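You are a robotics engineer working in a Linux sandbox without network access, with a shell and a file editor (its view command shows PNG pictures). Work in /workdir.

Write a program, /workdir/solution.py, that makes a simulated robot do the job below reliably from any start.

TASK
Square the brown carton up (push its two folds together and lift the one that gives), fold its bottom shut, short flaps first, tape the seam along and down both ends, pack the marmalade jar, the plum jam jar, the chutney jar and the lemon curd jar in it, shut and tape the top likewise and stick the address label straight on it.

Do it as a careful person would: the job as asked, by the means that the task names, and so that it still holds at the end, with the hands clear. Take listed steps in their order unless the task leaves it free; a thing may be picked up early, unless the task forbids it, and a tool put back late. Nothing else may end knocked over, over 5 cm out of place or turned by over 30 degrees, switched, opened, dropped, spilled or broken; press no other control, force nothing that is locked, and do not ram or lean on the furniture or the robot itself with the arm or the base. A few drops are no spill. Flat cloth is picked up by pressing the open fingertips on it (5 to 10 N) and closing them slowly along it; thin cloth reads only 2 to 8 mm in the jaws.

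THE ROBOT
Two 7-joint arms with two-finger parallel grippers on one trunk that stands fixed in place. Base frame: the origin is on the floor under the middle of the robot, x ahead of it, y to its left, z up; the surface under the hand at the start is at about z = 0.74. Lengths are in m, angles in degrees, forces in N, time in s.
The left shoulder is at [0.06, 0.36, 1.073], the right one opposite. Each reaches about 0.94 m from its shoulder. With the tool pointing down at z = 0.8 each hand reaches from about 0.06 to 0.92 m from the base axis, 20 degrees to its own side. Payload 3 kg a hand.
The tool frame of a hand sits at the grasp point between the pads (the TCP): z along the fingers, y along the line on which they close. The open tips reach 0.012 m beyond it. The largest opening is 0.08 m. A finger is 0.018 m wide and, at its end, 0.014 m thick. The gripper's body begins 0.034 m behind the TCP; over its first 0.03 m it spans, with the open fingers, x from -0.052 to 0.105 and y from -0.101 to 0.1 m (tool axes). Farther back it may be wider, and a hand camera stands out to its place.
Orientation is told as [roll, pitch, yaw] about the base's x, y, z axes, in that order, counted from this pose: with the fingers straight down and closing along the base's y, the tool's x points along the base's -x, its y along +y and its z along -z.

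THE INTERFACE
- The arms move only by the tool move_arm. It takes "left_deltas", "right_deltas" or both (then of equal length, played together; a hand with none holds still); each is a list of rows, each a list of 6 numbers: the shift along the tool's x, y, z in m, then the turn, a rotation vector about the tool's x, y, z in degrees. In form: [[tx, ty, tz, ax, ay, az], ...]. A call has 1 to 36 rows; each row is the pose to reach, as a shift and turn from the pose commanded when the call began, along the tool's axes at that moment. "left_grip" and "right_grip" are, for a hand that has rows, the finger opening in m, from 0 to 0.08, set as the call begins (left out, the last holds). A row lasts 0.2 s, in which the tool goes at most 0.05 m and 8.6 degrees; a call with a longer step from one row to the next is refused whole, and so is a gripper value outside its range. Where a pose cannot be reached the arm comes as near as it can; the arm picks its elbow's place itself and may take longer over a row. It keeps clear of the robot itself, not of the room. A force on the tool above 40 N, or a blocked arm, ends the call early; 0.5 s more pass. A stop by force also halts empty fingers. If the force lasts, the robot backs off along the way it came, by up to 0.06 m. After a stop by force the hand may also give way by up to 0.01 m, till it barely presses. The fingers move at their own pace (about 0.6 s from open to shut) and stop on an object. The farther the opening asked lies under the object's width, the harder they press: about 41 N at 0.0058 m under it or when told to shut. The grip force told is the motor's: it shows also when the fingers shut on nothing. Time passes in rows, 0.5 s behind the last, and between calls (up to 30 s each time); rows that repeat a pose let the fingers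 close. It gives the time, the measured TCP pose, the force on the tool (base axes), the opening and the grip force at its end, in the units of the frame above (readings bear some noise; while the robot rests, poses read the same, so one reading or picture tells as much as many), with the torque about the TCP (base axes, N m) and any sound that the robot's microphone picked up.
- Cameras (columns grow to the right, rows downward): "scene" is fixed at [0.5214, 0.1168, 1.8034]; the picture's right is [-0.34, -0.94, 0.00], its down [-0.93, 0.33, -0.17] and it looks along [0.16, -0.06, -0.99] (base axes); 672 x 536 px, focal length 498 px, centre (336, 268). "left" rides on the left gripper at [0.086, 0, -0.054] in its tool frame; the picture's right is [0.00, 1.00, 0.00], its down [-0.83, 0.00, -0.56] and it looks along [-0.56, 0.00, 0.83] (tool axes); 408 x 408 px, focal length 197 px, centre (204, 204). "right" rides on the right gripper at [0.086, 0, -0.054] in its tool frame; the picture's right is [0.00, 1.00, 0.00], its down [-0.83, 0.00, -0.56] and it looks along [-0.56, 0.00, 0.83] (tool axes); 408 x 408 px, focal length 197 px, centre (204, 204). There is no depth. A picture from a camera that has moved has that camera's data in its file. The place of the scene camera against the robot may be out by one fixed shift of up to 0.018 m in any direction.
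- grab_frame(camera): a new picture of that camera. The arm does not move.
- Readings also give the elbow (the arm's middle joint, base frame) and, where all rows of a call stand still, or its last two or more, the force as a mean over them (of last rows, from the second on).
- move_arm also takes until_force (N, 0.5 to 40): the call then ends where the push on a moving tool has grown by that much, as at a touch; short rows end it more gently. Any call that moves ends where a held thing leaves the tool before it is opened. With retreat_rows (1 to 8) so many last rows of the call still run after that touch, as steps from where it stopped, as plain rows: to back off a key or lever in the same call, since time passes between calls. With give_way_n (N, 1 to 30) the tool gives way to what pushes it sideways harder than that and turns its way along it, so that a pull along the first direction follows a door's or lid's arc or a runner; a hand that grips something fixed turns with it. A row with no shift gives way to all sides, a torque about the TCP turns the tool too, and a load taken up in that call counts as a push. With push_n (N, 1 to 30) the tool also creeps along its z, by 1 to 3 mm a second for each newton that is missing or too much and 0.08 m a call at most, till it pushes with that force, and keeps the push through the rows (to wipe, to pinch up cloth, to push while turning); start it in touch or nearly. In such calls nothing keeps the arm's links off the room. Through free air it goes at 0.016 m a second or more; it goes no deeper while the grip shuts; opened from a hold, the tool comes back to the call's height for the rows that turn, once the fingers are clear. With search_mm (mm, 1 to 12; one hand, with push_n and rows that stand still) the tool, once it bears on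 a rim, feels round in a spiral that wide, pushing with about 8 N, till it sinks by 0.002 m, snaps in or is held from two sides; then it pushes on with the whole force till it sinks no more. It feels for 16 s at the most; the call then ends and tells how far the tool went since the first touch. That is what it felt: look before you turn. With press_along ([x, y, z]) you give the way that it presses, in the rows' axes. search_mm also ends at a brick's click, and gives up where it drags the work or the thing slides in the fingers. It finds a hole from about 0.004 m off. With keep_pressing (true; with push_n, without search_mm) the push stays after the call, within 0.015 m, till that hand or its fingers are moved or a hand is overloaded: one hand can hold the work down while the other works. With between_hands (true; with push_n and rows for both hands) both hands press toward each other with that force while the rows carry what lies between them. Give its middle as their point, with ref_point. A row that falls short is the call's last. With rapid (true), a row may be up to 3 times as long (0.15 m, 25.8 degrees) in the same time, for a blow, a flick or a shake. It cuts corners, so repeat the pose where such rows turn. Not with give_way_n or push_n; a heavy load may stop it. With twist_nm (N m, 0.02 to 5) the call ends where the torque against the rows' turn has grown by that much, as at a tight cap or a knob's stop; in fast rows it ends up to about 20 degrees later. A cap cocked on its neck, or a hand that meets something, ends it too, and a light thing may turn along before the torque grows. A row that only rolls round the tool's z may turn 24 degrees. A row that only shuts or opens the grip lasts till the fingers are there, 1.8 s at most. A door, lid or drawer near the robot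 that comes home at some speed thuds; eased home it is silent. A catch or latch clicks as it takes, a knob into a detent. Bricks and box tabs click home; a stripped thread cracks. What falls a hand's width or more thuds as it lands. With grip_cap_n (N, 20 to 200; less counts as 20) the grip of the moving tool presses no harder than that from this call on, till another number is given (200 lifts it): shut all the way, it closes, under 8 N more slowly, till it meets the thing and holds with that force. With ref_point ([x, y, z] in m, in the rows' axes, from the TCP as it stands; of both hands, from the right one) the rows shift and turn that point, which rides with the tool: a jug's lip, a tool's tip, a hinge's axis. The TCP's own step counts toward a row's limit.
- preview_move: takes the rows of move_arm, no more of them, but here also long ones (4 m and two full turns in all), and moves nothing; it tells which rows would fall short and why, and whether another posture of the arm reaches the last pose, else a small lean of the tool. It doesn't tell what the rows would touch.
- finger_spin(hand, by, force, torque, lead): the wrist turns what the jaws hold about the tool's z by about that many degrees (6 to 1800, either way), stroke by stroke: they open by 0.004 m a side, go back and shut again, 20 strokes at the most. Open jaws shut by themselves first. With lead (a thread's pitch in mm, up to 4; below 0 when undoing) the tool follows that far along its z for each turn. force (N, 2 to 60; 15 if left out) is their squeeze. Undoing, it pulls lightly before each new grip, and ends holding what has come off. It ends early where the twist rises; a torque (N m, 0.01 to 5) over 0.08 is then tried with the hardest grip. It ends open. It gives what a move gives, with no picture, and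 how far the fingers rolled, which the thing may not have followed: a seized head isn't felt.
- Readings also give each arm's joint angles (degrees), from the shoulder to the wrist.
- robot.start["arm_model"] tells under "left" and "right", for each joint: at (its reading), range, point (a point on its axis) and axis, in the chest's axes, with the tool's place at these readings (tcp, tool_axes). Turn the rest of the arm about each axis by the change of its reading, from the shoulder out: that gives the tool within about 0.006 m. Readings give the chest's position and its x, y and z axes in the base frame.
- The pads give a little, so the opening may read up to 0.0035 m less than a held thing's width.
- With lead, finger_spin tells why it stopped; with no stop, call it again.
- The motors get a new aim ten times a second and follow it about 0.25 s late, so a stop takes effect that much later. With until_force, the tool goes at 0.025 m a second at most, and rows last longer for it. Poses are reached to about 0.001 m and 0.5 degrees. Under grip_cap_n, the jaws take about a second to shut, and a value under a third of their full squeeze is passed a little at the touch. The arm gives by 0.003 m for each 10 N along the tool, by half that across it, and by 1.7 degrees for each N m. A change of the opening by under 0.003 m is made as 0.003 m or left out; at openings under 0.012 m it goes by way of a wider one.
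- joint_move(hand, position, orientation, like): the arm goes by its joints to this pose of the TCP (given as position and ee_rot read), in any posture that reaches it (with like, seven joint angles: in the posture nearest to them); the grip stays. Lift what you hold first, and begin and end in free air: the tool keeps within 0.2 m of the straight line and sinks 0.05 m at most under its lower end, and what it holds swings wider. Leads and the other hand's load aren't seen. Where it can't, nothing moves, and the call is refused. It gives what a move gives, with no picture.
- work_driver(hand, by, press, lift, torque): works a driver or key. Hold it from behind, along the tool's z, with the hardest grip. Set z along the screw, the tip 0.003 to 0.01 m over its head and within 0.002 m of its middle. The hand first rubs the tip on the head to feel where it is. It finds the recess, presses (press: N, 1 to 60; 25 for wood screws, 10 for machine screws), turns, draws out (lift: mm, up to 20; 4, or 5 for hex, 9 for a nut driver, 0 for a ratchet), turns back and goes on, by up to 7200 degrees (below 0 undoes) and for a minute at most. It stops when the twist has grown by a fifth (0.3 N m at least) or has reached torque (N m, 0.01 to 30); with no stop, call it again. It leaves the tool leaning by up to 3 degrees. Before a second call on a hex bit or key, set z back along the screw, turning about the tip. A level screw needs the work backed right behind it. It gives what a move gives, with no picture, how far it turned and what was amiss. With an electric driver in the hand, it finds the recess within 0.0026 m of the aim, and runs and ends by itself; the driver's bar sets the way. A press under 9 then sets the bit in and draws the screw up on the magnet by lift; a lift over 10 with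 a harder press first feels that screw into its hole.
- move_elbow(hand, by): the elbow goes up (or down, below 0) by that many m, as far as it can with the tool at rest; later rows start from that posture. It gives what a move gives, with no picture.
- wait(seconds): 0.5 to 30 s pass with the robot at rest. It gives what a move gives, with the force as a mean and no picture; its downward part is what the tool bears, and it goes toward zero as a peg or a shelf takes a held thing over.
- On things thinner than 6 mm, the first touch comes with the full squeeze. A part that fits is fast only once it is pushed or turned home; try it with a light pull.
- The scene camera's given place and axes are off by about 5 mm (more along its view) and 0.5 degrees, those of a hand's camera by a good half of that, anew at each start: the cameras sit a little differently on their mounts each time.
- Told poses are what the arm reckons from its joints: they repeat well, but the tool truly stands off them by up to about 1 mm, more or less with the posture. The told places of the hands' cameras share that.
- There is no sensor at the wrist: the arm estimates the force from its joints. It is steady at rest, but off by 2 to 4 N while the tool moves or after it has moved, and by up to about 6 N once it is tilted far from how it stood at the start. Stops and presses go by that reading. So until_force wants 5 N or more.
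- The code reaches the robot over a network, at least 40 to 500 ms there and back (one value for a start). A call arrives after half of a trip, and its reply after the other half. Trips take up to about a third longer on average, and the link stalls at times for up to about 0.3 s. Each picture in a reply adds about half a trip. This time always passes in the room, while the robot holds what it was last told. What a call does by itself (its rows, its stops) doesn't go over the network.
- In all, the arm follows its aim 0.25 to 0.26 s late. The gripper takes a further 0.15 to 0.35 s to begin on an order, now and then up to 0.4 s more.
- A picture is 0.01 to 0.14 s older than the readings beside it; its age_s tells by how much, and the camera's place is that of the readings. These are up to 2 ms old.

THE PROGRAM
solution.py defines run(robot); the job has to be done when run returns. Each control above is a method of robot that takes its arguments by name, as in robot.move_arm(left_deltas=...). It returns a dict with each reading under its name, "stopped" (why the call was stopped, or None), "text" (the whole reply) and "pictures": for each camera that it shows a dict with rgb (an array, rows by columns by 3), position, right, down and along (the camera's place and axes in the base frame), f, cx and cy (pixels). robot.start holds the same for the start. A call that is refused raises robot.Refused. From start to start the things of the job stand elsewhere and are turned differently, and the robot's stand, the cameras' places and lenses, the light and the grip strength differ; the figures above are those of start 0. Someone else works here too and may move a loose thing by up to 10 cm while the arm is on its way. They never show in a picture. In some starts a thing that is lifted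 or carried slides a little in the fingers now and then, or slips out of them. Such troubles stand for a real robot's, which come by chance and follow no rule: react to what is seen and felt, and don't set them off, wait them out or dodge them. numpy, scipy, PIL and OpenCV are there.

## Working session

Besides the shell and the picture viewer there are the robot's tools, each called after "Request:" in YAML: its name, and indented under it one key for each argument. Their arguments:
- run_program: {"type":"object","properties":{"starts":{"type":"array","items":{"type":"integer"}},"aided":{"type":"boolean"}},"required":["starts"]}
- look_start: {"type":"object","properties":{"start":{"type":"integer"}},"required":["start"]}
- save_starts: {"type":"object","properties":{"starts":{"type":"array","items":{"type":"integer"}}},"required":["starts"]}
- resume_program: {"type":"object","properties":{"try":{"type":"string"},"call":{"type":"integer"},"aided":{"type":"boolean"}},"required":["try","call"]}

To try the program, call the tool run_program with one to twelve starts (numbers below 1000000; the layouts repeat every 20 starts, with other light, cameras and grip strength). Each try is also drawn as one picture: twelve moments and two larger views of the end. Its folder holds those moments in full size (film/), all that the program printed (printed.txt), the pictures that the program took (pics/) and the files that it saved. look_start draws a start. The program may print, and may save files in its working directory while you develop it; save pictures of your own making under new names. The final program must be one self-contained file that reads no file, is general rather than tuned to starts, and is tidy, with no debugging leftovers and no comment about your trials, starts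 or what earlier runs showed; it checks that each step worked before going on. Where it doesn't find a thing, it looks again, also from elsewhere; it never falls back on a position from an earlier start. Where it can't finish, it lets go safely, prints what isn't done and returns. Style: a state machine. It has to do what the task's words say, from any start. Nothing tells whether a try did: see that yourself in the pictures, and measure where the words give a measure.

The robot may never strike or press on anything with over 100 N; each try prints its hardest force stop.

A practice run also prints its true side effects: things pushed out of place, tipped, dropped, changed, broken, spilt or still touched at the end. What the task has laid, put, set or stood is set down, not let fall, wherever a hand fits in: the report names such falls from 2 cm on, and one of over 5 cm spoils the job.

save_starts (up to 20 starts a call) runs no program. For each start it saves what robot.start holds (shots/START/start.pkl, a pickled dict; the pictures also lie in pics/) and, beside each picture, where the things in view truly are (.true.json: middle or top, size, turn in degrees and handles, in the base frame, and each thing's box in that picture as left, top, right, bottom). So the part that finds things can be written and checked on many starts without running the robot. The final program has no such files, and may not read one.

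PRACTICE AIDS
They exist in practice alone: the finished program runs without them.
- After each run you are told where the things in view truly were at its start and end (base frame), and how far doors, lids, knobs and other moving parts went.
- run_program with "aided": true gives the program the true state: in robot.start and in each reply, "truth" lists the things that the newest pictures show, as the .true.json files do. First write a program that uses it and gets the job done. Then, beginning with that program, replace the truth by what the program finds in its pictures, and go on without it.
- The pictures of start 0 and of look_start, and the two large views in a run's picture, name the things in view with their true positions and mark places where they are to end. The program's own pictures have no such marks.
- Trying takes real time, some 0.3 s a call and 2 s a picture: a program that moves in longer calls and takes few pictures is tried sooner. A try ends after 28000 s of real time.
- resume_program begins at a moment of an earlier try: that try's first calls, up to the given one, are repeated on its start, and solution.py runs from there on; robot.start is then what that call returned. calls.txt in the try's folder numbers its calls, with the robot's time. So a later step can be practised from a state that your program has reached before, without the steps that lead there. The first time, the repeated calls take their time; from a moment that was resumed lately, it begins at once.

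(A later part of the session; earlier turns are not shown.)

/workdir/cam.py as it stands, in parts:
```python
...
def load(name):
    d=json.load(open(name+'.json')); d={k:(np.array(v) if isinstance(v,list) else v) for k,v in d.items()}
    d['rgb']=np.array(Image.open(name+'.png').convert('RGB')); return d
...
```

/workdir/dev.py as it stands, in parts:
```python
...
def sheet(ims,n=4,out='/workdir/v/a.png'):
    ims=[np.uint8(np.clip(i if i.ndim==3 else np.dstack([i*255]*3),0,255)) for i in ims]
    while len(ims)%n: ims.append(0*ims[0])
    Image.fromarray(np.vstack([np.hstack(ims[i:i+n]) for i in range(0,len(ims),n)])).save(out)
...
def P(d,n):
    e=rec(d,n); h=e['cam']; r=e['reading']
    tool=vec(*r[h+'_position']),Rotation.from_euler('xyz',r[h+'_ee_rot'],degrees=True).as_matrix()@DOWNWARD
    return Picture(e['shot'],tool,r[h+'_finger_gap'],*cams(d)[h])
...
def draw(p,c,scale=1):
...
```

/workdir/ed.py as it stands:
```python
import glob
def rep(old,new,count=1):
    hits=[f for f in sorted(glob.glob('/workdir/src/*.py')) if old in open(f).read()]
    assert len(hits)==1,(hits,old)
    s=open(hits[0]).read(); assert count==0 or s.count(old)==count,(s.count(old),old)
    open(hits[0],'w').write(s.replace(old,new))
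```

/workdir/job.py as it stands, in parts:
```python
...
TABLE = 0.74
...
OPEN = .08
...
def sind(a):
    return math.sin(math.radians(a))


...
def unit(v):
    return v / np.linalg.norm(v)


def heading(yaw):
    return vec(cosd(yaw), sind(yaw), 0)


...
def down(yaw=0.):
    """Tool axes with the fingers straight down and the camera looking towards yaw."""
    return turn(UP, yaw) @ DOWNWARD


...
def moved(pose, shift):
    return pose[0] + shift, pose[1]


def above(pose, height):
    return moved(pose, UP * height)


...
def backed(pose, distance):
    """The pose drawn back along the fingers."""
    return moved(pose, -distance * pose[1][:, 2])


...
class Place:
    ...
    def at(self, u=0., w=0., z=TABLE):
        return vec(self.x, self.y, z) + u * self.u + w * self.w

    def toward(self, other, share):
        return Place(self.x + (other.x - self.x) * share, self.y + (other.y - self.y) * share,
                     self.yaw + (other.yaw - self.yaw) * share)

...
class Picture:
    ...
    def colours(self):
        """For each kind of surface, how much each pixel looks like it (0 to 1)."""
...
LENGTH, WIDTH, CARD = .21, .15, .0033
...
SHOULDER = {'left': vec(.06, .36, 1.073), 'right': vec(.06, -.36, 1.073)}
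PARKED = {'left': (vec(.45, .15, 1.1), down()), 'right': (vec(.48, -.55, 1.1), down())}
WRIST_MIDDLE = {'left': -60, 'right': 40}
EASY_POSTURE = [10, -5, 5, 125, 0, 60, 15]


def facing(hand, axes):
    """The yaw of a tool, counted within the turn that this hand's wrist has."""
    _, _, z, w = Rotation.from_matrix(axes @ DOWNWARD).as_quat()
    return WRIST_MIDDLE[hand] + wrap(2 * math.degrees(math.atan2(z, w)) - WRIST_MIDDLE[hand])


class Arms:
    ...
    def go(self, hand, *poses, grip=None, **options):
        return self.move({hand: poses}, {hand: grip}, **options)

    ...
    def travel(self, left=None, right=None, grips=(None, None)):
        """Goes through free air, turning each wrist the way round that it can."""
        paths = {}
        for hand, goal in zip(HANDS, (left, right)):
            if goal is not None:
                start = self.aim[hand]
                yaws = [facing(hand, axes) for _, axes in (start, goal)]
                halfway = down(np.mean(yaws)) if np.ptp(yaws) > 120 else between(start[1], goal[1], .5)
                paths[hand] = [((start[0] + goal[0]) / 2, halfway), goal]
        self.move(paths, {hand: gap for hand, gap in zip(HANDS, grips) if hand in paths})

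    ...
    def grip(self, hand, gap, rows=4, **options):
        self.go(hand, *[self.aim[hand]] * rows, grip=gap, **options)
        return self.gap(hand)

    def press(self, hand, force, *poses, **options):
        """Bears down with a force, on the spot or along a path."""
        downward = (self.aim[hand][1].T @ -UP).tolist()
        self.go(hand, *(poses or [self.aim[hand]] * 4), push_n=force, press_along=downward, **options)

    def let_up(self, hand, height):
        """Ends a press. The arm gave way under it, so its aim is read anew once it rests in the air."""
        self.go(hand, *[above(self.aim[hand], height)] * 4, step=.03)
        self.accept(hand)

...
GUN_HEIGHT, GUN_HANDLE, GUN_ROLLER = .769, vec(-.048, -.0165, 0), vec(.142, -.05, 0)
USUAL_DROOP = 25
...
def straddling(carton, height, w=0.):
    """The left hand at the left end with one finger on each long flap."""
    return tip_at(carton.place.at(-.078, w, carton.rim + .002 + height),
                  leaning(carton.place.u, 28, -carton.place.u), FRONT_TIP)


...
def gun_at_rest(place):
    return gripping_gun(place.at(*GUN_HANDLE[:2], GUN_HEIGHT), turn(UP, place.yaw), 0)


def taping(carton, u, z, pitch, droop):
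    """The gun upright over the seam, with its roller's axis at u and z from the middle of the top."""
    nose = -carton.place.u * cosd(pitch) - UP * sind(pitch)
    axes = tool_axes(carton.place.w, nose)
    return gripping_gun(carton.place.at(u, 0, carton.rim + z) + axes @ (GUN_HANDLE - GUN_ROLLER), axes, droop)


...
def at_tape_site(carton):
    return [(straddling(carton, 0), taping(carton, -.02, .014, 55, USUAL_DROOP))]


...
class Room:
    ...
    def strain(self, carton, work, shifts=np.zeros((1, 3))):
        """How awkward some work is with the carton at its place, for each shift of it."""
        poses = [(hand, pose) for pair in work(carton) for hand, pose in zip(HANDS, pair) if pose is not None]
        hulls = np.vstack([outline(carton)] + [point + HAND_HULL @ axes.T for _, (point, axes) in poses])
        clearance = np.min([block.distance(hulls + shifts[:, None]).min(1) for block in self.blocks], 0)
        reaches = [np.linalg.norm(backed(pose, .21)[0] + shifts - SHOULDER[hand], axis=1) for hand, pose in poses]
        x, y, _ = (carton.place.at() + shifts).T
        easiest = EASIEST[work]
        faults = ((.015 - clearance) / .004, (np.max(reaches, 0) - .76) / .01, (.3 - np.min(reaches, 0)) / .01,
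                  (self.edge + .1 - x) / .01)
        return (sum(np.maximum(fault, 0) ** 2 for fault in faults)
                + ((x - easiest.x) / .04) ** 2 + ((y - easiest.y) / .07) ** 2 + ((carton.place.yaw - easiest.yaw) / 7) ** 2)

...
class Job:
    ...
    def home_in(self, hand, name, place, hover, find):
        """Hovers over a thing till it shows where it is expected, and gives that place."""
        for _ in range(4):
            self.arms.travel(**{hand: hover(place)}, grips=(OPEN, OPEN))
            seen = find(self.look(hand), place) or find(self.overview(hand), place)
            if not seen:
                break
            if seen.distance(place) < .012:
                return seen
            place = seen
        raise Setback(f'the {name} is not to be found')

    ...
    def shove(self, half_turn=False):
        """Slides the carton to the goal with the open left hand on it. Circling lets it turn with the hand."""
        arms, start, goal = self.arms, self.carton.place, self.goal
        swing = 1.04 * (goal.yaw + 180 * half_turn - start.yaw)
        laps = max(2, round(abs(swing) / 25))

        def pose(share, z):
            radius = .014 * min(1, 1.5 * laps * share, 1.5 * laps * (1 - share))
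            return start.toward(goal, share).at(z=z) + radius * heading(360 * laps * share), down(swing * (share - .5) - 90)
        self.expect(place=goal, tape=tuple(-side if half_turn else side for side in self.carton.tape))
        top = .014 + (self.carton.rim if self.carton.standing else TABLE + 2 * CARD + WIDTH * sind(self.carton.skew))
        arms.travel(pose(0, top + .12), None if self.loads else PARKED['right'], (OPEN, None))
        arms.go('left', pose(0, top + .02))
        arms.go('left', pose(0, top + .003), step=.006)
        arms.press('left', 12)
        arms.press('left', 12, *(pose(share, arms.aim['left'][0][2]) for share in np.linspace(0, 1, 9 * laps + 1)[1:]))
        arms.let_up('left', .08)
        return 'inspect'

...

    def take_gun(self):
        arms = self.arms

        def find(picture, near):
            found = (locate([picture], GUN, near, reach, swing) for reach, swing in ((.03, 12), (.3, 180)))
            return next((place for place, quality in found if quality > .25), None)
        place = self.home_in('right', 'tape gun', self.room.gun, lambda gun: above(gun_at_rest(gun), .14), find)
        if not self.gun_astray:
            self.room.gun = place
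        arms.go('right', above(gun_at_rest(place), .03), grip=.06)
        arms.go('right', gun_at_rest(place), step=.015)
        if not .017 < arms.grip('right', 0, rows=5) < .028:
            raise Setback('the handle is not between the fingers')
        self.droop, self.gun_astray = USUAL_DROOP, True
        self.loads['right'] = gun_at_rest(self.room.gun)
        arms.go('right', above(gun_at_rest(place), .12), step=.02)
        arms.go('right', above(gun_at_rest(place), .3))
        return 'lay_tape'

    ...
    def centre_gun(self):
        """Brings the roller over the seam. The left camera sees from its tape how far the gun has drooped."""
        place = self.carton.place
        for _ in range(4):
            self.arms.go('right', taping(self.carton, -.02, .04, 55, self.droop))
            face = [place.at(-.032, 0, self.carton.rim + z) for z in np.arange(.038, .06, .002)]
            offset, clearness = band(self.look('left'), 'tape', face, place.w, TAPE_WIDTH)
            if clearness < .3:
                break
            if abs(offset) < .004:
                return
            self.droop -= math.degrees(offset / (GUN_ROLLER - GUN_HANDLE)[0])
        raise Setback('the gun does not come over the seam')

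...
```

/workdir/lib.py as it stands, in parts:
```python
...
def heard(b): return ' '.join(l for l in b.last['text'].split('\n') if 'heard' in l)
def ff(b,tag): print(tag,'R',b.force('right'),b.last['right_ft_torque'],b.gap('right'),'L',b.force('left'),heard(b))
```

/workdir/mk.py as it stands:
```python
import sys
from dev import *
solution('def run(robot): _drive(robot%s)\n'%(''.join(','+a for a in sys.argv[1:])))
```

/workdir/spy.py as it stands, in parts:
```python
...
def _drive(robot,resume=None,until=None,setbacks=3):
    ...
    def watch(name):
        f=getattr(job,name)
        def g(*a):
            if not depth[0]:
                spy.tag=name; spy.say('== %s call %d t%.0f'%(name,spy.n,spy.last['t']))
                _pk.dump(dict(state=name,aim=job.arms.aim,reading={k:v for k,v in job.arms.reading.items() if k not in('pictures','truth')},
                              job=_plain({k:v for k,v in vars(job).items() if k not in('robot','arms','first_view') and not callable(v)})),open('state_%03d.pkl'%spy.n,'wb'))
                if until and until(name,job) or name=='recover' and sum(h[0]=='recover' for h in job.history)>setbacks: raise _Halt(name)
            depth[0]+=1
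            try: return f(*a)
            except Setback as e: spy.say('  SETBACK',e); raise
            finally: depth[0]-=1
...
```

Request:
run_program:
  starts: [5,3,11,6,0]
  aided: true

```text
start 5: the program ran to its end; ended at 184 s after 81 calls; force stops 0; side effects: parcel gun is still touched; picture: runs/057_start5/film.png
truly, at the start (base frame, m): brown carton middle [0.498, -0.186, 0.742], turned -77.0 degrees; marmalade jar middle [0.458, 0.146, 0.771], turned -103.0 degrees; brown carton inside top [0.454, -0.196, 0.818], turned -77.0 degrees; plum jam jar middle [0.456, 0.064, 0.771], turned -94.0 degrees; chutney jar middle [0.54, 0.145, 0.771], turned -85.0 degrees; lemon curd jar middle [0.538, 0.063, 0.771], turned -76.0 degrees; address label middle [0.644, 0.118, 0.815], turned -87.0 degrees; brown carton back top flap middle [0.617, -0.312, 0.751], turned to 0.0 degrees (shut 90.0, open 0.0); carton leaflet middle [0.861, -0.288, 0.873], turned -82.0 degrees; brown carton right top flap middle [0.62, -0.343, 0.744], turned to -0.0 degrees (shut 90.0, open 0.0); brown carton back wall middle [0.531, -0.332, 0.751], turned to 178.0 degrees (shut 90.0, open 0.0); label feeder middle [0.67, 0.12, 0.777], turned -87.0 degrees; brown carton front top flap middle [0.584, -0.166, 0.742], turned to 0.0 degrees (shut 90.0, open 0.0); brown carton right wall middle [0.538, -0.362, 0.744], turned to 2.0 degrees (shut 90.0, open 0.0); brown carton left top flap middle [0.574, -0.138, 0.748], turned to 0.0 degrees (shut 90.0, open 0.0); brown carton left wall middle [0.491, -0.156, 0.748], turned to 2.0 degrees (shut 90.0, open 0.0)
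truly, at the end (base frame, m): brown carton middle [0.409, -0.174, 0.866], turned -121.0 degrees; marmalade jar middle [0.458, 0.146, 0.771], turned -103.0 degrees; brown carton inside top [0.475, -0.214, 0.911], turned -121.0 degrees; plum jam jar middle [0.456, 0.064, 0.771], turned -94.0 degrees; chutney jar middle [0.54, 0.145, 0.771], turned -85.0 degrees; lemon curd jar middle [0.538, 0.063, 0.771], turned -76.0 degrees; address label middle [0.644, 0.118, 0.815], turned -87.0 degrees; red tape gun middle [0.309, -0.49, 1.118], turned 60.0 degrees; brown carton left bottom flap middle [0.507, -0.157, 0.913], turned to 90.0 degrees (shut 90.0, open 0.0); brown carton front bottom flap middle [0.442, -0.194, 0.917], turned to 90.3 degrees (shut 90.0, open 0.0); brown carton back bottom flap middle [0.505, -0.239, 0.917], turned to 90.3 degrees (shut 90.0, open 0.0); brown carton left wall middle [0.528, -0.125, 0.866], turned to 87.4 degrees (shut 90.0, open 0.0); brown carton back wall middle [0.538, -0.259, 0.866], turned to 92.6 degrees (shut 90.0, open 0.0); brown carton left top flap middle [0.529, -0.124, 0.782], turned to -1.2 degrees (shut 90.0, open 0.0); red tray middle [0.498, 0.105, 0.746], turned -91.0 degrees; label feeder middle [0.67, 0.12, 0.777], turned -87.0 degrees
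truly, parts that move: brown carton back top flap turns from 90 (shut) to 0 (open) degrees: 0 at the start, 0 to 1.3 on the way, 1.3 at the end; brown carton right top flap turns from 90 (shut) to 0 (open) degrees: -0 at the start, -0 to 1.2 on the way, 1.1 at the end; brown carton back wall turns from 90 (shut) to 0 (open) degrees: 178 at the start, 76.8 to 178 on the way, 92.6 at the end; brown carton front top flap turns from 90 (shut) to 0 (open) degrees: 0 at the start, 0 to 3.3 on the way, 1 at the end; brown carton right wall turns from 90 (shut) to 0 (open) degrees: 2 at the start, 2 to 103.2 on the way, 87.4 at the end; brown carton left top flap turns from 90 (shut) to 0 (open) degrees: 0 at the start, -1.2 to 0 on the way, -1.2 at the end; brown carton left wall turns from 90 (shut) to 0 (open) degrees: 2 at the start, 2 to 103.2 on the way, 87.4 at the end; brown carton back bottom flap turns from 90 (shut) to 0 (open) degrees: 0 at the start, -13.2 to 90.3 on the way, 90.3 at the end
Traceback (most recent call last):
  File "solution.py", line 1545, in _drive
    try: job.run()
         ~~~~~~~^^
  File "solution.py", line 982, in run
    state = getattr(self, state)()
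  File "solution.py", line 1539, in g
    try: return f(*a)
                ~^^^^
  File "solution.py", line 1134, in turn_round
    return self.shove(half_turn=True)
           ~~~~~~~~~~^^^^^^^^^^^^^^^^
TypeError: _drive.<locals>.watch.<locals>.g() got an unexpected keyword argument 'half_turn'

survey shove square stand fold_short fold_long hold_down take_gun lay_tape turn_round

start 3: the program ran to its end; ended at 173 s after 71 calls; force stops 0; side effects: parcel back bottom is still touched; parcel front bottom is still touched; parcel gun is still touched; picture: runs/057_start3/film.png
truly, at the start (base frame, m): brown carton middle [0.536, -0.194, 0.742], turned -95.0 degrees; marmalade jar middle [0.429, 0.154, 0.771], turned -98.0 degrees; brown carton inside top [0.491, -0.19, 0.818], turned -95.0 degrees; plum jam jar middle [0.434, 0.073, 0.771], turned -89.0 degrees; chutney jar middle [0.511, 0.159, 0.771], turned -80.0 degrees; lemon curd jar middle [0.516, 0.078, 0.771], turned -71.0 degrees; address label middle [0.663, 0.131, 0.815], turned -120.0 degrees; brown carton left top flap middle [0.623, -0.171, 0.748], turned to 0.0 degrees (shut 90.0, open 0.0); brown carton front top flap middle [0.624, -0.202, 0.742], turned to 0.0 degrees (shut 90.0, open 0.0); brown carton left wall middle [0.538, -0.164, 0.748], turned to 2.0 degrees (shut 90.0, open 0.0); brown carton back top flap middle [0.612, -0.351, 0.751], turned to 0.0 degrees (shut 90.0, open 0.0); brown carton left bottom flap middle [0.454, -0.157, 0.748], turned to 0.0 degrees (shut 90.0, open 0.0); brown carton back wall middle [0.523, -0.344, 0.751], turned to 178.0 degrees (shut 90.0, open 0.0); brown carton front bottom flap middle [0.447, -0.187, 0.742], turned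 to 0.0 degrees (shut 90.0, open 0.0); carton leaflet middle [0.863, -0.251, 0.873], turned -88.0 degrees; brown carton back bottom flap middle [0.435, -0.336, 0.751], turned to 0.0 degrees (shut 90.0, open 0.0)
truly, at the end (base frame, m): brown carton middle [0.415, -0.173, 0.866], turned -124.0 degrees; marmalade jar middle [0.429, 0.154, 0.771], turned -98.0 degrees; brown carton inside top [0.478, -0.216, 0.911], turned -124.0 degrees; plum jam jar middle [0.434, 0.073, 0.771], turned -89.0 degrees; chutney jar middle [0.511, 0.159, 0.771], turned -80.0 degrees; lemon curd jar middle [0.516, 0.078, 0.771], turned -71.0 degrees; address label middle [0.663, 0.131, 0.815], turned -120.0 degrees; brown carton left bottom flap middle [0.514, -0.161, 0.913], turned to 90.0 degrees (shut 90.0, open 0.0); brown carton left wall middle [0.537, -0.131, 0.866], turned to 87.4 degrees (shut 90.0, open 0.0); red tape gun middle [0.482, -0.248, 1.105], turned 17.0 degrees; brown carton front bottom flap middle [0.446, -0.195, 0.917], turned to 90.3 degrees (shut 90.0, open 0.0); brown carton back bottom flap middle [0.507, -0.243, 0.917], turned to 90.3 degrees (shut 90.0, open 0.0); brown carton back wall middle [0.538, -0.265, 0.866], turned to 92.6 degrees (shut 90.0, open 0.0); brown carton right bottom flap middle [0.439, -0.277, 0.913], turned to 90.0 degrees (shut 90.0, open 0.0); brown carton left top flap middle [0.537, -0.13, 0.782], turned to -0.9 degrees (shut 90.0, open 0.0); brown carton front top flap middle [0.416, -0.173, 0.778], turned to 1.1 degrees (shut 90.0, open 0.0)
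truly, parts that move: brown carton left top flap turns from 90 (shut) to 0 (open) degrees: 0 at the start, -1 to 0 on the way, -0.9 at the end; brown carton front top flap turns from 90 (shut) to 0 (open) degrees: 0 at the start, 0 to 3.6 on the way, 1.1 at the end; brown carton left wall turns from 90 (shut) to 0 (open) degrees: 2 at the start, 2 to 102.8 on the way, 87.4 at the end; brown carton back top flap turns from 90 (shut) to 0 (open) degrees: 0 at the start, 0 to 1.4 on the way, 1.3 at the end; brown carton left bottom flap turns from 90 (shut) to 0 (open) degrees: 0 at the start, 0 to 163.3 on the way, 90 at the end; brown carton back wall turns from 90 (shut) to 0 (open) degrees: 178 at the start, 77.2 to 178 on the way, 92.6 at the end; brown carton front bottom flap turns from 90 (shut) to 0 (open) degrees: 0 at the start, -0.6 to 90.3 on the way, 90.3 at the end; brown carton back bottom flap turns from 90 (shut) to 0 (open) degrees: 0 at the start, -13 to 90.3 on the way, 90.3 at the end
lay_tape: the gun does not come over the seam
halted at recover call 71
survey shove square stand fold_short fold_long hold_down take_gun lay_tape recover

start 11: the program ran to its end; ended at 191 s after 80 calls; force stops 0; side effects: parcel back bottom is still touched; parcel front bottom is still touched; parcel gun is still touched; picture: runs/057_start11/film.png
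truly, at the start (base frame, m): marmalade jar middle [0.348, 0.088, 0.771], turned -19.0 degrees; brown carton inside top [0.378, -0.33, 0.818], turned 2.0 degrees; plum jam jar middle [0.429, 0.078, 0.771], turned -10.0 degrees; chutney jar middle [0.359, 0.169, 0.771], turned -1.0 degrees; lemon curd jar middle [0.44, 0.159, 0.771], turned 8.0 degrees; address label middle [0.563, 0.066, 0.815], turned -97.0 degrees; brown carton back bottom flap middle [0.529, -0.368, 0.751], turned to 0.0 degrees (shut 90.0, open 0.0); brown carton back wall middle [0.526, -0.28, 0.751], turned to 178.0 degrees (shut 90.0, open 0.0); brown carton back top flap middle [0.522, -0.191, 0.751], turned to 0.0 degrees (shut 90.0, open 0.0); brown carton front bottom flap middle [0.38, -0.374, 0.742], turned to 0.0 degrees (shut 90.0, open 0.0); label feeder middle [0.588, 0.062, 0.777], turned -97.0 degrees; red tape gun middle [0.451, -0.537, 0.769], turned -14.0 degrees; brown carton left bottom flap middle [0.349, -0.372, 0.748], turned to 0.0 degrees (shut 90.0, open 0.0); brown carton left wall middle [0.346, -0.287, 0.748], turned to 2.0 degrees (shut 90.0, open 0.0); carton leaflet middle [0.807, -0.223, 0.873], turned -85.0 degrees; brown carton front top flap middle [0.373, -0.197, 0.742], turned to 0.0 degrees (shut 90.0, open 0.0)
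truly, at the end (base frame, m): brown carton middle [0.413, -0.17, 0.866], turned -124.0 degrees; marmalade jar middle [0.348, 0.088, 0.771], turned -19.0 degrees; brown carton inside top [0.477, -0.213, 0.911], turned -124.0 degrees; plum jam jar middle [0.429, 0.078, 0.771], turned -10.0 degrees; chutney jar middle [0.359, 0.169, 0.771], turned -1.0 degrees; lemon curd jar middle [0.44, 0.159, 0.771], turned 8.0 degrees; address label middle [0.563, 0.066, 0.815], turned -97.0 degrees; brown carton left bottom flap middle [0.512, -0.158, 0.913], turned to 90.0 degrees (shut 90.0, open 0.0); brown carton left wall middle [0.535, -0.127, 0.866], turned to 87.4 degrees (shut 90.0, open 0.0); red tape gun middle [0.483, -0.245, 1.103], turned 17.0 degrees; brown carton front bottom flap middle [0.445, -0.192, 0.917], turned to 90.3 degrees (shut 90.0, open 0.0); brown carton back bottom flap middle [0.506, -0.24, 0.917], turned to 90.3 degrees (shut 90.0, open 0.0); brown carton back wall middle [0.537, -0.262, 0.866], turned to 92.6 degrees (shut 90.0, open 0.0); brown carton right bottom flap middle [0.438, -0.274, 0.911], turned to 92.9 degrees (shut 90.0, open 0.0); brown carton left top flap middle [0.536, -0.127, 0.782], turned to -1.0 degrees (shut 90.0, open 0.0); brown carton front top flap middle [0.414, -0.171, 0.778], turned to 0.7 degrees (shut 90.0, open 0.0)
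truly, parts that move: brown carton back bottom flap turns from 90 (shut) to 0 (open) degrees: 0 at the start, -13.8 to 90.6 on the way, 90.3 at the end; brown carton back wall turns from 90 (shut) to 0 (open) degrees: 178 at the start, 77.2 to 178 on the way, 92.6 at the end; brown carton back top flap turns from 90 (shut) to 0 (open) degrees: 0 at the start, 0 to 1.7 on the way, 1.5 at the end; brown carton front bottom flap turns from 90 (shut) to 0 (open) degrees: 0 at the start, -0.3 to 90.3 on the way, 90.3 at the end; brown carton left bottom flap turns from 90 (shut) to 0 (open) degrees: 0 at the start, 0 to 155.2 on the way, 90 at the end; brown carton left wall turns from 90 (shut) to 0 (open) degrees: 2 at the start, 2 to 102.8 on the way, 87.4 at the end; brown carton front top flap turns from 90 (shut) to 0 (open) degrees: 0 at the start, 0 to 3.6 on the way, 0.7 at the end; brown carton left top flap turns from 90 (shut) to 0 (open) degrees: 0 at the start, -1 to 0 on the way, -1 at the end
lay_tape: the gun does not come over the seam
halted at recover call 80
survey shove shove square stand fold_short fold_long hold_down take_gun lay_tape recover

start 6: the program ran to its end; ended at 174 s after 71 calls; force stops 0; side effects: parcel back bottom is still touched; parcel front bottom is still touched; parcel gun is still touched; picture: runs/057_start6/film.png
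truly, at the start (base frame, m): marmalade jar middle [0.324, 0.146, 0.771], turned -102.0 degrees; brown carton inside top [0.37, -0.14, 0.818], turned -90.0 degrees; plum jam jar middle [0.324, 0.064, 0.771], turned -93.0 degrees; chutney jar middle [0.406, 0.146, 0.771], turned -84.0 degrees; lemon curd jar middle [0.406, 0.064, 0.771], turned -75.0 degrees; address label middle [0.539, 0.115, 0.815], turned -90.0 degrees; carton leaflet middle [0.76, -0.215, 0.873], turned -90.0 degrees; label feeder middle [0.565, 0.115, 0.777], turned -90.0 degrees; brown carton back top flap middle [0.504, -0.29, 0.751], turned to 0.0 degrees (shut 90.0, open 0.0); brown carton front top flap middle [0.504, -0.14, 0.742], turned to 0.0 degrees (shut 90.0, open 0.0); brown carton left top flap middle [0.5, -0.11, 0.748], turned to 0.0 degrees (shut 90.0, open 0.0); orange t-shirt middle [0.458, 0.514, 0.772], its own corners (two of the hem, then the upper outer ends) [[0.371, 0.507, 0.742], [0.444, 0.519, 0.741], [0.504, 0.416, 0.741], [0.4, 0.59, 0.741]], the middle of its top edge [0.546, 0.491, 0.742], 21% lying open; brown carton back wall middle [0.415, -0.29, 0.751], turned to 178.0 degrees (shut 90.0, open 0.0); brown carton left wall middle [0.415, -0.11, 0.748], turned to 2.0 degrees (shut 90.0, open 0.0); red tray middle [0.365, 0.105, 0.746], turned -90.0 degrees; red tape gun middle [0.44, -0.535, 0.769], turned 10.0 degrees
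truly, at the end (base frame, m): brown carton middle [0.414, -0.171, 0.866], turned -124.0 degrees; marmalade jar middle [0.324, 0.146, 0.771], turned -102.0 degrees; brown carton inside top [0.478, -0.214, 0.911], turned -124.0 degrees; plum jam jar middle [0.324, 0.064, 0.771], turned -93.0 degrees; chutney jar middle [0.406, 0.146, 0.771], turned -84.0 degrees; lemon curd jar middle [0.406, 0.064, 0.771], turned -75.0 degrees; address label middle [0.539, 0.115, 0.815], turned -90.0 degrees; brown carton left bottom flap middle [0.513, -0.159, 0.909], turned to 96.6 degrees (shut 90.0, open 0.0); brown carton left wall middle [0.536, -0.128, 0.866], turned to 87.4 degrees (shut 90.0, open 0.0); red tape gun middle [0.481, -0.246, 1.104], turned 17.0 degrees; brown carton front bottom flap middle [0.446, -0.192, 0.917], turned to 90.5 degrees (shut 90.0, open 0.0); brown carton back bottom flap middle [0.506, -0.241, 0.917], turned to 90.5 degrees (shut 90.0, open 0.0); brown carton back wall middle [0.538, -0.262, 0.866], turned to 92.6 degrees (shut 90.0, open 0.0); brown carton right bottom flap middle [0.439, -0.275, 0.909], turned to 96.8 degrees (shut 90.0, open 0.0); brown carton left top flap middle [0.536, -0.128, 0.782], turned to -0.9 degrees (shut 90.0, open 0.0); brown carton front top flap middle [0.415, -0.171, 0.778], turned to 0.6 degrees (shut 90.0, open 0.0)
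truly, parts that move: brown carton back top flap turns from 90 (shut) to 0 (open) degrees: 0 at the start, 0 to 1.6 on the way, 1.6 at the end; brown carton front top flap turns from 90 (shut) to 0 (open) degrees: 0 at the start, 0 to 3.2 on the way, 0.6 at the end; brown carton left top flap turns from 90 (shut) to 0 (open) degrees: 0 at the start, -0.9 to 0 on the way, -0.9 at the end; brown carton back wall turns from 90 (shut) to 0 (open) degrees: 178 at the start, 76.9 to 178 on the way, 92.6 at the end; brown carton left wall turns from 90 (shut) to 0 (open) degrees: 2 at the start, 2 to 103.1 on the way, 87.4 at the end; brown carton back bottom flap turns from 90 (shut) to 0 (open) degrees: 0 at the start, -13.1 to 90.6 on the way, 90.5 at the end; brown carton left bottom flap turns from 90 (shut) to 0 (open) degrees: 0 at the start, 0 to 163.6 on the way, 96.6 at the end; brown carton front bottom flap turns from 90 (shut) to 0 (open) degrees: 0 at the start, -0.5 to 90.6 on the way, 90.5 at the end
lay_tape: the gun does not come over the seam
halted at recover call 71
survey shove square stand fold_short fold_long hold_down take_gun lay_tape recover

start 0: the program ran to its end; ended at 16 s after 5 calls; force stops 0; side effects: none; picture: runs/057_start0/film.png
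truly, at the start (base frame, m): brown carton middle [0.704, -0.175, 0.742], turned -79.0 degrees; marmalade jar middle [0.624, 0.238, 0.771], turned -119.0 degrees; brown carton inside top [0.66, -0.184, 0.818], turned -79.0 degrees; plum jam jar middle [0.6, 0.16, 0.771], turned -110.0 degrees; chutney jar middle [0.702, 0.214, 0.771], turned -101.0 degrees; lemon curd jar middle [0.678, 0.136, 0.771], turned -92.0 degrees; address label middle [0.847, 0.098, 0.815], turned -85.0 degrees; brown carton left bottom flap middle [0.614, -0.162, 0.748], turned to 0.0 degrees (shut 90.0, open 0.0); brown carton front bottom flap middle [0.616, -0.192, 0.742], turned to 0.0 degrees (shut 90.0, open 0.0); red tray middle [0.651, 0.187, 0.746], turned -107.0 degrees; brown carton left wall middle [0.698, -0.145, 0.748], turned to 2.0 degrees (shut 90.0, open 0.0); brown carton back bottom flap middle [0.645, -0.339, 0.751], turned to 0.0 degrees (shut 90.0, open 0.0); brown carton back wall middle [0.732, -0.322, 0.751], turned to 178.0 degrees (shut 90.0, open 0.0); brown carton left top flap middle [0.781, -0.129, 0.748], turned to 0.0 degrees (shut 90.0, open 0.0); brown carton front top flap middle [0.791, -0.158, 0.742], turned to 0.0 degrees (shut 90.0, open 0.0); brown carton back top flap middle [0.819, -0.305, 0.751], turned to 0.0 degrees (shut 90.0, open 0.0)
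truly, at the end (base frame, m): marmalade jar middle [0.624, 0.238, 0.771], turned -119.0 degrees; brown carton inside top [0.66, -0.184, 0.818], turned -79.0 degrees; plum jam jar middle [0.6, 0.16, 0.771], turned -110.0 degrees; chutney jar middle [0.702, 0.214, 0.771], turned -101.0 degrees; lemon curd jar middle [0.678, 0.136, 0.771], turned -92.0 degrees; address label middle [0.847, 0.098, 0.815], turned -85.0 degrees; brown carton back wall middle [0.732, -0.322, 0.751], turned to 178.0 degrees (shut 90.0, open 0.0); brown carton left wall middle [0.698, -0.145, 0.748], turned to 2.0 degrees (shut 90.0, open 0.0); brown carton back top flap middle [0.819, -0.305, 0.751], turned to 0.0 degrees (shut 90.0, open 0.0); brown carton back bottom flap middle [0.645, -0.339, 0.751], turned to 0.0 degrees (shut 90.0, open 0.0); red tape gun middle [0.72, -0.525, 0.769], turned 5.0 degrees; brown carton left bottom flap middle [0.614, -0.162, 0.748], turned to 0.0 degrees (shut 90.0, open 0.0); brown carton left top flap middle [0.781, -0.129, 0.748], turned to 0.0 degrees (shut 90.0, open 0.0); brown carton front bottom flap middle [0.616, -0.192, 0.742], turned to 0.0 degrees (shut 90.0, open 0.0); brown carton front top flap middle [0.791, -0.158, 0.742], turned to 0.0 degrees (shut 90.0, open 0.0); label feeder middle [0.873, 0.1, 0.777], turned -85.0 degrees
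truly, parts that move: brown carton left bottom flap turns from 90 (shut) to 0 (open) degrees: 0 at the start, 0 to 0 on the way, 0 at the end; brown carton front bottom flap turns from 90 (shut) to 0 (open) degrees: 0 at the start, 0 to 0 on the way, 0 at the end; brown carton left wall turns from 90 (shut) to 0 (open) degrees: 2 at the start, 2 to 2 on the way, 2 at the end; brown carton back bottom flap turns from 90 (shut) to 0 (open) degrees: 0 at the start, 0 to 0 on the way, 0 at the end; brown carton back wall turns from 90 (shut) to 0 (open) degrees: 178 at the start, 178 to 178 on the way, 178 at the end; brown carton left top flap turns from 90 (shut) to 0 (open) degrees: 0 at the start, 0 to 0 on the way, 0 at the end; brown carton front top flap turns from 90 (shut) to 0 (open) degrees: 0 at the start, 0 to 0 on the way, 0 at the end; brown carton back top flap turns from 90 (shut) to 0 (open) degrees: 0 at the start, 0 to 0 on the way, 0 at the end
inspect: the left hand cannot reach [ 0.7  -0.13  1.07]
halted at recover call 5
survey recover
```

```bash
cd /workdir; sed -i 's/def g(\*a):$/def g(*a,**kw):/; s/try: return f(\*a)$/try: return f(*a,**kw)/' spy.py; for s in 5 3 11 6; do grep -A12 '== lay_tape' runs/057_start$s/trace.txt | grep -E 'band|==' | tr '\n' ' '; echo; done; cut -c1-200 runs/057_start0/trace.txt; python3 -c "
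from dev import *
ims=[]
for s in (5,3,11,6):
    d='057_start%d'%s
    ns=[int(f[-7:-4]) for f in sorted(glob.glob('runs/%s/shot_*'%d)) if pickle.load(open(f,'rb'))['tag']=='lay_tape']
    p=P(d,ns[0]); ims+=[draw(p,None)[200:]]
    ims+=[p.colours['tape'][200:]]
sheet(ims[::2]+ims[1::2],4)"
```

```text
== lay_tape call 68 t156   . band [-0.002   0.5989] 0.0s == inspect call 79 t183 
== lay_tape call 68 t167   . band [-0.07  0.  ] 0.0s == recover call 71 t173 
== lay_tape call 77 t186   . band [-0.07  0.  ] 0.0s == recover call 80 t191 
== lay_tape call 68 t168   . band [-0.07  0.  ] 0.0s == recover call 71 t173 
== survey call 0 t0
   1 t1.8 m L [0.38, 0.199, 1.2] F[1.0, -0.1, 0.2] g0.0801 q[15, -37, 9, 134, 5, 82, 21] 
   3 t3.7 m R [0.38, -0.32, 1.2] F[-0.3, 0.7, 0.2] g0.0801 q[9, -43, -1, 139, -1, 84, 8] 
  . locate (0.4820 -0.1858 0.0) q0.06 1.8s
  . locate (0.7206 -0.2470 -79.1) q0.19 3.8s
  . locate (0.7156 -0.5226 7.0) q0.37 3.9s
  . locate (0.6504 0.1890 -16.9) q0.36 1.9s
  . locate (0.8460 0.0976 4.2) q0.37 0.3s
  . locate (0.9602 -0.2182 -15.1) q0.09 2.6s
  . locate (0.6774 0.1366 0.0) q0.43 0.0s
  . locate (0.5974 0.1606 0.0) q0.41 0.0s
  . locate (0.6234 0.2396 0.0) q0.28 0.0s
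  . locate (0.7006 0.2134 0.0) q0.28 0.0s
== inspect call 4 t4
   5 t16.1 m L [0.677, -0.109, 1.078] F[0.6, 0.7, 0.0] g0.0801 q[33, 60, 14, 25, -12, 96, -35] R [0.743, -0.365, 1.07] F[0.6, 0.7, 0.6] g0.0801 q[10, 25, -13, 85, 6, 71, -105] left hand out of reach, 
  SETBACK the left hand cannot reach [ 0.7  -0.13  1.07]
== recover call 5 t16
```

View /workdir/v/a.png

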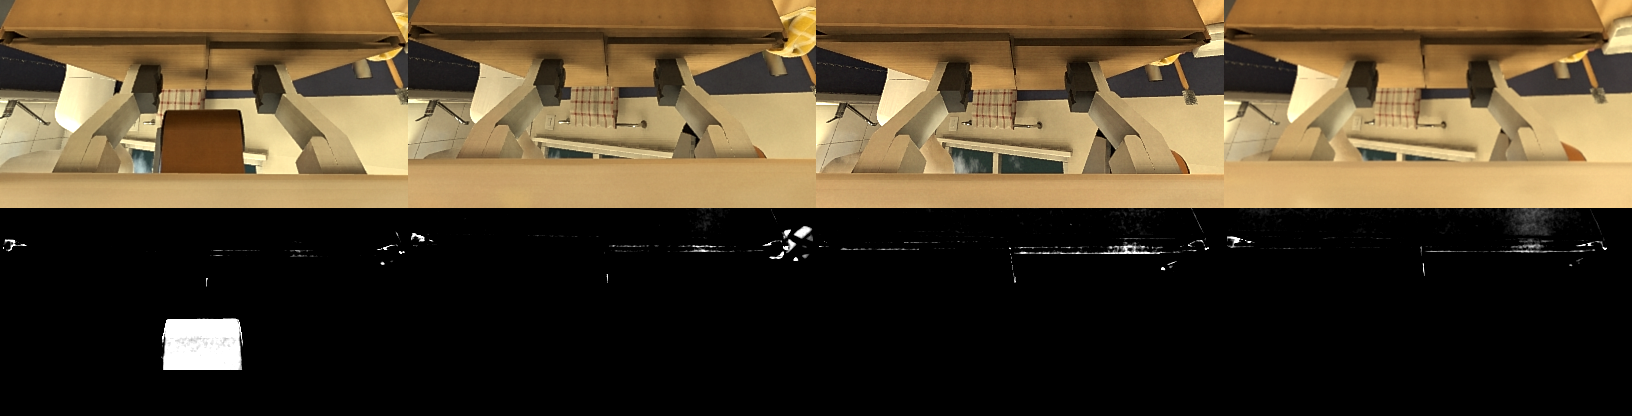

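```bash
cd /workdir; python3 - <<'EOF'
from dev import *
for s in (5,3,11,6):
    f=sorted(glob.glob('runs/057_start%d/state_*'%s)); 
    for g in f:
        e=pickle.load(open(g,'rb'))
        if e['state'] in('lay_tape','take_gun'): print(s,e['state'],g[-7:-4],e['reading']['right_grasp_force'],e['reading']['right_ft_torque'])
from ed import rep
rep('''def facing(hand, axes):''','''def wrist_from_shoulder(hand, pose):
    return backed(pose, .21)[0] - SHOULDER[hand]


def overreach(hand, pose):
    """By how much a pose lies farther off than the arm goes with ease."""
    return max(0, np.linalg.norm(wrist_from_shoulder(hand, pose)) - EASY_REACH)


def facing(hand, axes):''')
rep("EASY_POSTURE = [10, -5, 5, 125, 0, 60, 15]\n","EASY_POSTURE = [10, -5, 5, 125, 0, 60, 15]\nEASY_REACH = .77\n")
rep('''        """Goes through free air, turning each wrist the way round that it can."""''','''        """Goes through free air, as far as each arm reaches and turning its wrist the way round that it can."""''')
rep('''                start = self.aim[hand]
                yaws =''','''                inward = -unit(wrist_from_shoulder(hand, goal) * (1, 1, 0))
                start, goal = self.aim[hand], moved(goal, overreach(hand, goal) * inward)
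                yaws =''')
rep('''[np.linalg.norm(backed(pose, .21)[0] + shifts - SHOULDER[hand], axis=1) for hand, pose in poses]''','''[np.linalg.norm(wrist_from_shoulder(hand, pose) + shifts, axis=1) for hand, pose in poses]''')
rep('''    return [(straddling(carton, 0), taping(carton, -.02, .014, 55, USUAL_DROOP))]''','''    return [(straddling(carton, 0), taping(carton, -.02, .014, 55, USUAL_DROOP)), ((carton.top, down()), None)]''')
rep('''        """Slides the carton to the goal with the open left hand on it. Circling lets it turn with the hand."""''','''        """Slides the carton to the goal with an open hand on it. Circling lets it turn with the hand."""''')
rep('''        laps = max(2, round(abs(swing) / 25))

        def pose(share, z):
            radius = .014 * min(1, 1.5 * laps * share, 1.5 * laps * (1 - share))
            return start.toward(goal, share).at(z=z) + radius * heading(360 * laps * share), down(swing * (share - .5) - 90)
''','''        laps = max(2, round(abs(swing) / 25))
        top = .014 + (self.carton.rim if self.carton.standing else TABLE + 2 * CARD + WIDTH * sind(self.carton.skew))
        far = not (self.loads or half_turn) and any(overreach('left', (end.at(z=top), down())) for end in (start, goal))
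        hand, other, yaw = ('right', 'left', 60) if far else ('left', 'right', -90)

        def pose(share, z):
            radius = .014 * min(1, 1.5 * laps * share, 1.5 * laps * (1 - share))
            return start.toward(goal, share).at(z=z) + radius * heading(360 * laps * share), down(yaw + swing * (share - .5))
''')
rep('''        top = .014 + (self.carton.rim if self.carton.standing else TABLE + 2 * CARD + WIDTH * sind(self.carton.skew))
        arms.travel(pose(0, top + .12), None if self.loads else PARKED['right'], (OPEN, None))
        arms.go('left', pose(0, top + .02))
        arms.go('left', pose(0, top + .003), step=.006)
        arms.press('left', 12)
        arms.press('left', 12, *(pose(share, arms.aim['left'][0][2]) for share in np.linspace(0, 1, 9 * laps + 1)[1:]))
        arms.let_up('left', .08)
''','''        arms.travel(**{hand: pose(0, top + .12), other: None if self.loads else PARKED[other]}, grips=(OPEN, OPEN))
        arms.go(hand, pose(0, top + .02))
        arms.go(hand, pose(0, top + .003), step=.006)
        arms.press(hand, 12)
        arms.press(hand, 12, *(pose(share, arms.aim[hand][0][2]) for share in np.linspace(0, 1, 9 * laps + 1)[1:]))
        arms.let_up(hand, .08)
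''')
rep('''    def take_gun(self):
''','''    def take_gun(self):
        """Lifts the gun in a light grip, so that it droops till its handle rests against the hand."""
''')
rep("arms.grip('right', 0, rows=5) < .028","arms.grip('right', 0, rows=6, grip_cap_n=20) < .028")
rep('''        arms.go('right', above(gun_at_rest(place), .12), step=.02)
        arms.go('right', above(gun_at_rest(place), .3))
''','''        arms.go('right', *[above(gun_at_rest(place), .11)] * 3, step=.02)
        arms.go('right', above(gun_at_rest(place), .3), grip=0, grip_cap_n=200)
''')
rep('''        for _ in range(4):
            self.arms.go('right', taping(''','''        for _ in range(6):
            self.arms.go('right', taping(''')
rep('''            if clearness < .3:
                break
            if abs(offset) < .004:
                return
            self.droop -= math.degrees(offset / (GUN_ROLLER - GUN_HANDLE)[0])
''','''            if clearness > .3 and abs(offset) < .004:
                return
            error = math.degrees(offset / (GUN_ROLLER - GUN_HANDLE)[0]) if clearness > .3 else 11
            self.droop = (self.droop - error + 8) % 52 - 8
''')
EOF
grep -n '==' runs/057_start3/trace.txt | tail -4
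```

```text
5 take_gun 061 0.1 [0.0, 0.02, 0.08]
5 lay_tape 068 27.7 [-0.21, 0.1, 0.0]
3 take_gun 061 0.1 [-0.01, -0.08, -0.01]
3 lay_tape 068 37.0 [-0.35, 0.26, 0.05]
11 take_gun 070 0.1 [-0.07, 0.37, -0.01]
11 lay_tape 077 34.9 [0.1, 0.33, -0.01]
6 take_gun 061 0.1 [0.09, 0.14, -0.16]
6 lay_tape 068 33.9 [-0.08, 0.36, -0.1]
75:== hold_down call 56 t143
81:== take_gun call 61 t155
89:== lay_tape call 68 t167
94:== recover call 71 t173
```

```bash
cd /workdir
python3 mk.py setbacks=0
```

```text
(no output)
```

Request:
run_program:
  starts: [3,0]
  aided: true

```text
start 3: the program ran to its end; ended at 368 s after 146 calls; force stops 0; side effects: parcel back top is still touched; picture: runs/058_start3/film.png
truly, at the start (base frame, m): brown carton middle [0.536, -0.194, 0.742], turned -95.0 degrees; marmalade jar middle [0.429, 0.154, 0.771], turned -98.0 degrees; brown carton inside top [0.491, -0.19, 0.818], turned -95.0 degrees; plum jam jar middle [0.434, 0.073, 0.771], turned -89.0 degrees; chutney jar middle [0.511, 0.159, 0.771], turned -80.0 degrees; lemon curd jar middle [0.516, 0.078, 0.771], turned -71.0 degrees; address label middle [0.663, 0.131, 0.815], turned -120.0 degrees; brown carton left top flap middle [0.623, -0.171, 0.748], turned to 0.0 degrees (shut 90.0, open 0.0); brown carton front top flap middle [0.624, -0.202, 0.742], turned to 0.0 degrees (shut 90.0, open 0.0); brown carton left wall middle [0.538, -0.164, 0.748], turned to 2.0 degrees (shut 90.0, open 0.0); brown carton back top flap middle [0.612, -0.351, 0.751], turned to 0.0 degrees (shut 90.0, open 0.0); brown carton left bottom flap middle [0.454, -0.157, 0.748], turned to 0.0 degrees (shut 90.0, open 0.0); brown carton back wall middle [0.523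, -0.344, 0.751], turned to 178.0 degrees (shut 90.0, open 0.0); brown carton front bottom flap middle [0.447, -0.187, 0.742], turned to 0.0 degrees (shut 90.0, open 0.0); carton leaflet middle [0.863, -0.251, 0.873], turned -88.0 degrees; brown carton back bottom flap middle [0.435, -0.336, 0.751], turned to 0.0 degrees (shut 90.0, open 0.0)
truly, at the end (base frame, m): brown carton middle [0.513, -0.244, 0.787], turned 65.0 degrees; marmalade jar middle [0.429, 0.154, 0.771], turned -98.0 degrees; brown carton inside top [0.593, -0.282, 0.778], turned 65.0 degrees; plum jam jar middle [0.434, 0.073, 0.771], turned -89.0 degrees; chutney jar middle [0.511, 0.159, 0.771], turned -80.0 degrees; lemon curd jar middle [0.516, 0.078, 0.771], turned -71.0 degrees; address label middle [0.663, 0.131, 0.815], turned -120.0 degrees; brown carton right top flap middle [0.592, -0.16, 0.896], turned to 0.4 degrees (shut 90.0, open 0.0); brown carton back top flap middle [0.589, -0.273, 0.895], turned to 66.7 degrees (shut 90.0, open 0.0); brown carton front top flap middle [0.481, -0.229, 0.869], turned to 1.1 degrees (shut 90.0, open 0.0); brown carton right wall middle [0.623, -0.174, 0.818], turned to 87.4 degrees (shut 90.0, open 0.0); brown carton back wall middle [0.642, -0.298, 0.849], turned to 92.6 degrees (shut 90.0, open 0.0); brown carton right bottom flap middle [0.625, -0.217, 0.776], turned to 90.0 degrees (shut 90.0, open 0.0); brown carton back bottom flap middle [0.629, -0.292, 0.788], turned to 90.3 degrees (shut 90.0, open 0.0); brown carton left top flap middle [0.501, -0.354, 0.896], turned to -1.0 degrees (shut 90.0, open 0.0); brown carton front bottom flap middle [0.563, -0.268, 0.757], turned to 90.3 degrees (shut 90.0, open 0.0)
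truly, parts that move: brown carton left top flap turns from 90 (shut) to 0 (open) degrees: 0 at the start, -1.1 to 0 on the way, -1 at the end; brown carton front top flap turns from 90 (shut) to 0 (open) degrees: 0 at the start, 0 to 1.3 on the way, 1.1 at the end; brown carton left wall turns from 90 (shut) to 0 (open) degrees: 2 at the start, 2 to 102.9 on the way, 87.4 at the end; brown carton back top flap turns from 90 (shut) to 0 (open) degrees: 0 at the start, -14.9 to 66.7 on the way, 66.7 at the end; brown carton left bottom flap turns from 90 (shut) to 0 (open) degrees: 0 at the start, 0 to 165.1 on the way, 90 at the end; brown carton back wall turns from 90 (shut) to 0 (open) degrees: 178 at the start, 77.1 to 178 on the way, 92.6 at the end; brown carton front bottom flap turns from 90 (shut) to 0 (open) degrees: 0 at the start, -0.6 to 90.3 on the way, 90.3 at the end; brown carton back bottom flap turns from 90 (shut) to 0 (open) degrees: 0 at the start, -16.9 to 90.3 on the way, 90.3 at the end
stand: stopped in row 18 (left hand): the held thing left the tool; the commanded pose is now the measured one
halted at recover call 146
survey shove square stand fold_short fold_long hold_down take_gun lay_tape turn_round hold_down lay_tape return_gun shove tumble stand recover

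start 0: the program ran to its end; ended at 84 s after 33 calls; force stops 0; side effects: parcel back bottom is still touched; picture: runs/058_start0/film.png
truly, at the start (base frame, m): brown carton middle [0.704, -0.175, 0.742], turned -79.0 degrees; marmalade jar middle [0.624, 0.238, 0.771], turned -119.0 degrees; brown carton inside top [0.66, -0.184, 0.818], turned -79.0 degrees; plum jam jar middle [0.6, 0.16, 0.771], turned -110.0 degrees; chutney jar middle [0.702, 0.214, 0.771], turned -101.0 degrees; lemon curd jar middle [0.678, 0.136, 0.771], turned -92.0 degrees; address label middle [0.847, 0.098, 0.815], turned -85.0 degrees; brown carton left bottom flap middle [0.614, -0.162, 0.748], turned to 0.0 degrees (shut 90.0, open 0.0); brown carton front bottom flap middle [0.616, -0.192, 0.742], turned to 0.0 degrees (shut 90.0, open 0.0); red tray middle [0.651, 0.187, 0.746], turned -107.0 degrees; brown carton left wall middle [0.698, -0.145, 0.748], turned to 2.0 degrees (shut 90.0, open 0.0); brown carton back bottom flap middle [0.645, -0.339, 0.751], turned to 0.0 degrees (shut 90.0, open 0.0); brown carton back wall middle [0.732, -0.322, 0.751], turned to 178.0 degrees (shut 90.0, open 0.0); brown carton left top flap middle [0.781, -0.129, 0.748], turned to 0.0 degrees (shut 90.0, open 0.0); brown carton front top flap middle [0.791, -0.158, 0.742], turned to 0.0 degrees (shut 90.0, open 0.0); brown carton back top flap middle [0.819, -0.305, 0.751], turned to 0.0 degrees (shut 90.0, open 0.0)
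truly, at the end (base frame, m): brown carton middle [0.681, -0.081, 0.866], turned -119.0 degrees; marmalade jar middle [0.624, 0.238, 0.771], turned -119.0 degrees; brown carton inside top [0.747, -0.117, 0.912], turned -119.0 degrees; plum jam jar middle [0.6, 0.16, 0.771], turned -110.0 degrees; chutney jar middle [0.702, 0.214, 0.771], turned -101.0 degrees; lemon curd jar middle [0.678, 0.136, 0.771], turned -92.0 degrees; address label middle [0.847, 0.098, 0.815], turned -85.0 degrees; brown carton back bottom flap middle [0.649, -0.227, 0.955], turned to 1.6 degrees (shut 90.0, open 0.0); brown carton right bottom flap middle [0.611, -0.245, 0.951], turned to -0.5 degrees (shut 90.0, open 0.0); brown carton front bottom flap middle [0.679, -0.08, 0.954], turned to 0.1 degrees (shut 90.0, open 0.0); brown carton back wall middle [0.651, -0.229, 0.867], turned to 163.8 degrees (shut 90.0, open 0.0); brown carton left bottom flap middle [0.717, -0.062, 0.951], turned to 0.0 degrees (shut 90.0, open 0.0); brown carton right wall middle [0.613, -0.246, 0.866], turned to 16.2 degrees (shut 90.0, open 0.0); brown carton left wall middle [0.718, -0.063, 0.866], turned to 16.2 degrees (shut 90.0, open 0.0); brown carton back top flap middle [0.653, -0.23, 0.778], turned to 0.0 degrees (shut 90.0, open 0.0); brown carton right top flap middle [0.616, -0.247, 0.781], turned to 0.9 degrees (shut 90.0, open 0.0)
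truly, parts that move: brown carton left bottom flap turns from 90 (shut) to 0 (open) degrees: 0 at the start, 0 to 0 on the way, 0 at the end; brown carton front bottom flap turns from 90 (shut) to 0 (open) degrees: 0 at the start, 0 to 0.1 on the way, 0.1 at the end; brown carton left wall turns from 90 (shut) to 0 (open) degrees: 2 at the start, 2 to 103.7 on the way, 16.2 at the end; brown carton back bottom flap turns from 90 (shut) to 0 (open) degrees: 0 at the start, -17.2 to 1.6 on the way, 1.6 at the end; brown carton back wall turns from 90 (shut) to 0 (open) degrees: 178 at the start, 76.3 to 178 on the way, 163.8 at the end; brown carton left top flap turns from 90 (shut) to 0 (open) degrees: 0 at the start, -0.8 to 0 on the way, -0.8 at the end; brown carton front top flap turns from 90 (shut) to 0 (open) degrees: 0 at the start, 0 to 8.2 on the way, 8.2 at the end; brown carton back top flap turns from 90 (shut) to 0 (open) degrees: 0 at the start, 0 to 0 on the way, 0 at the end
stand: the left hand cannot reach [ 0.68 -0.19  0.98]
halted at recover call 33
survey shove square stand recover
```

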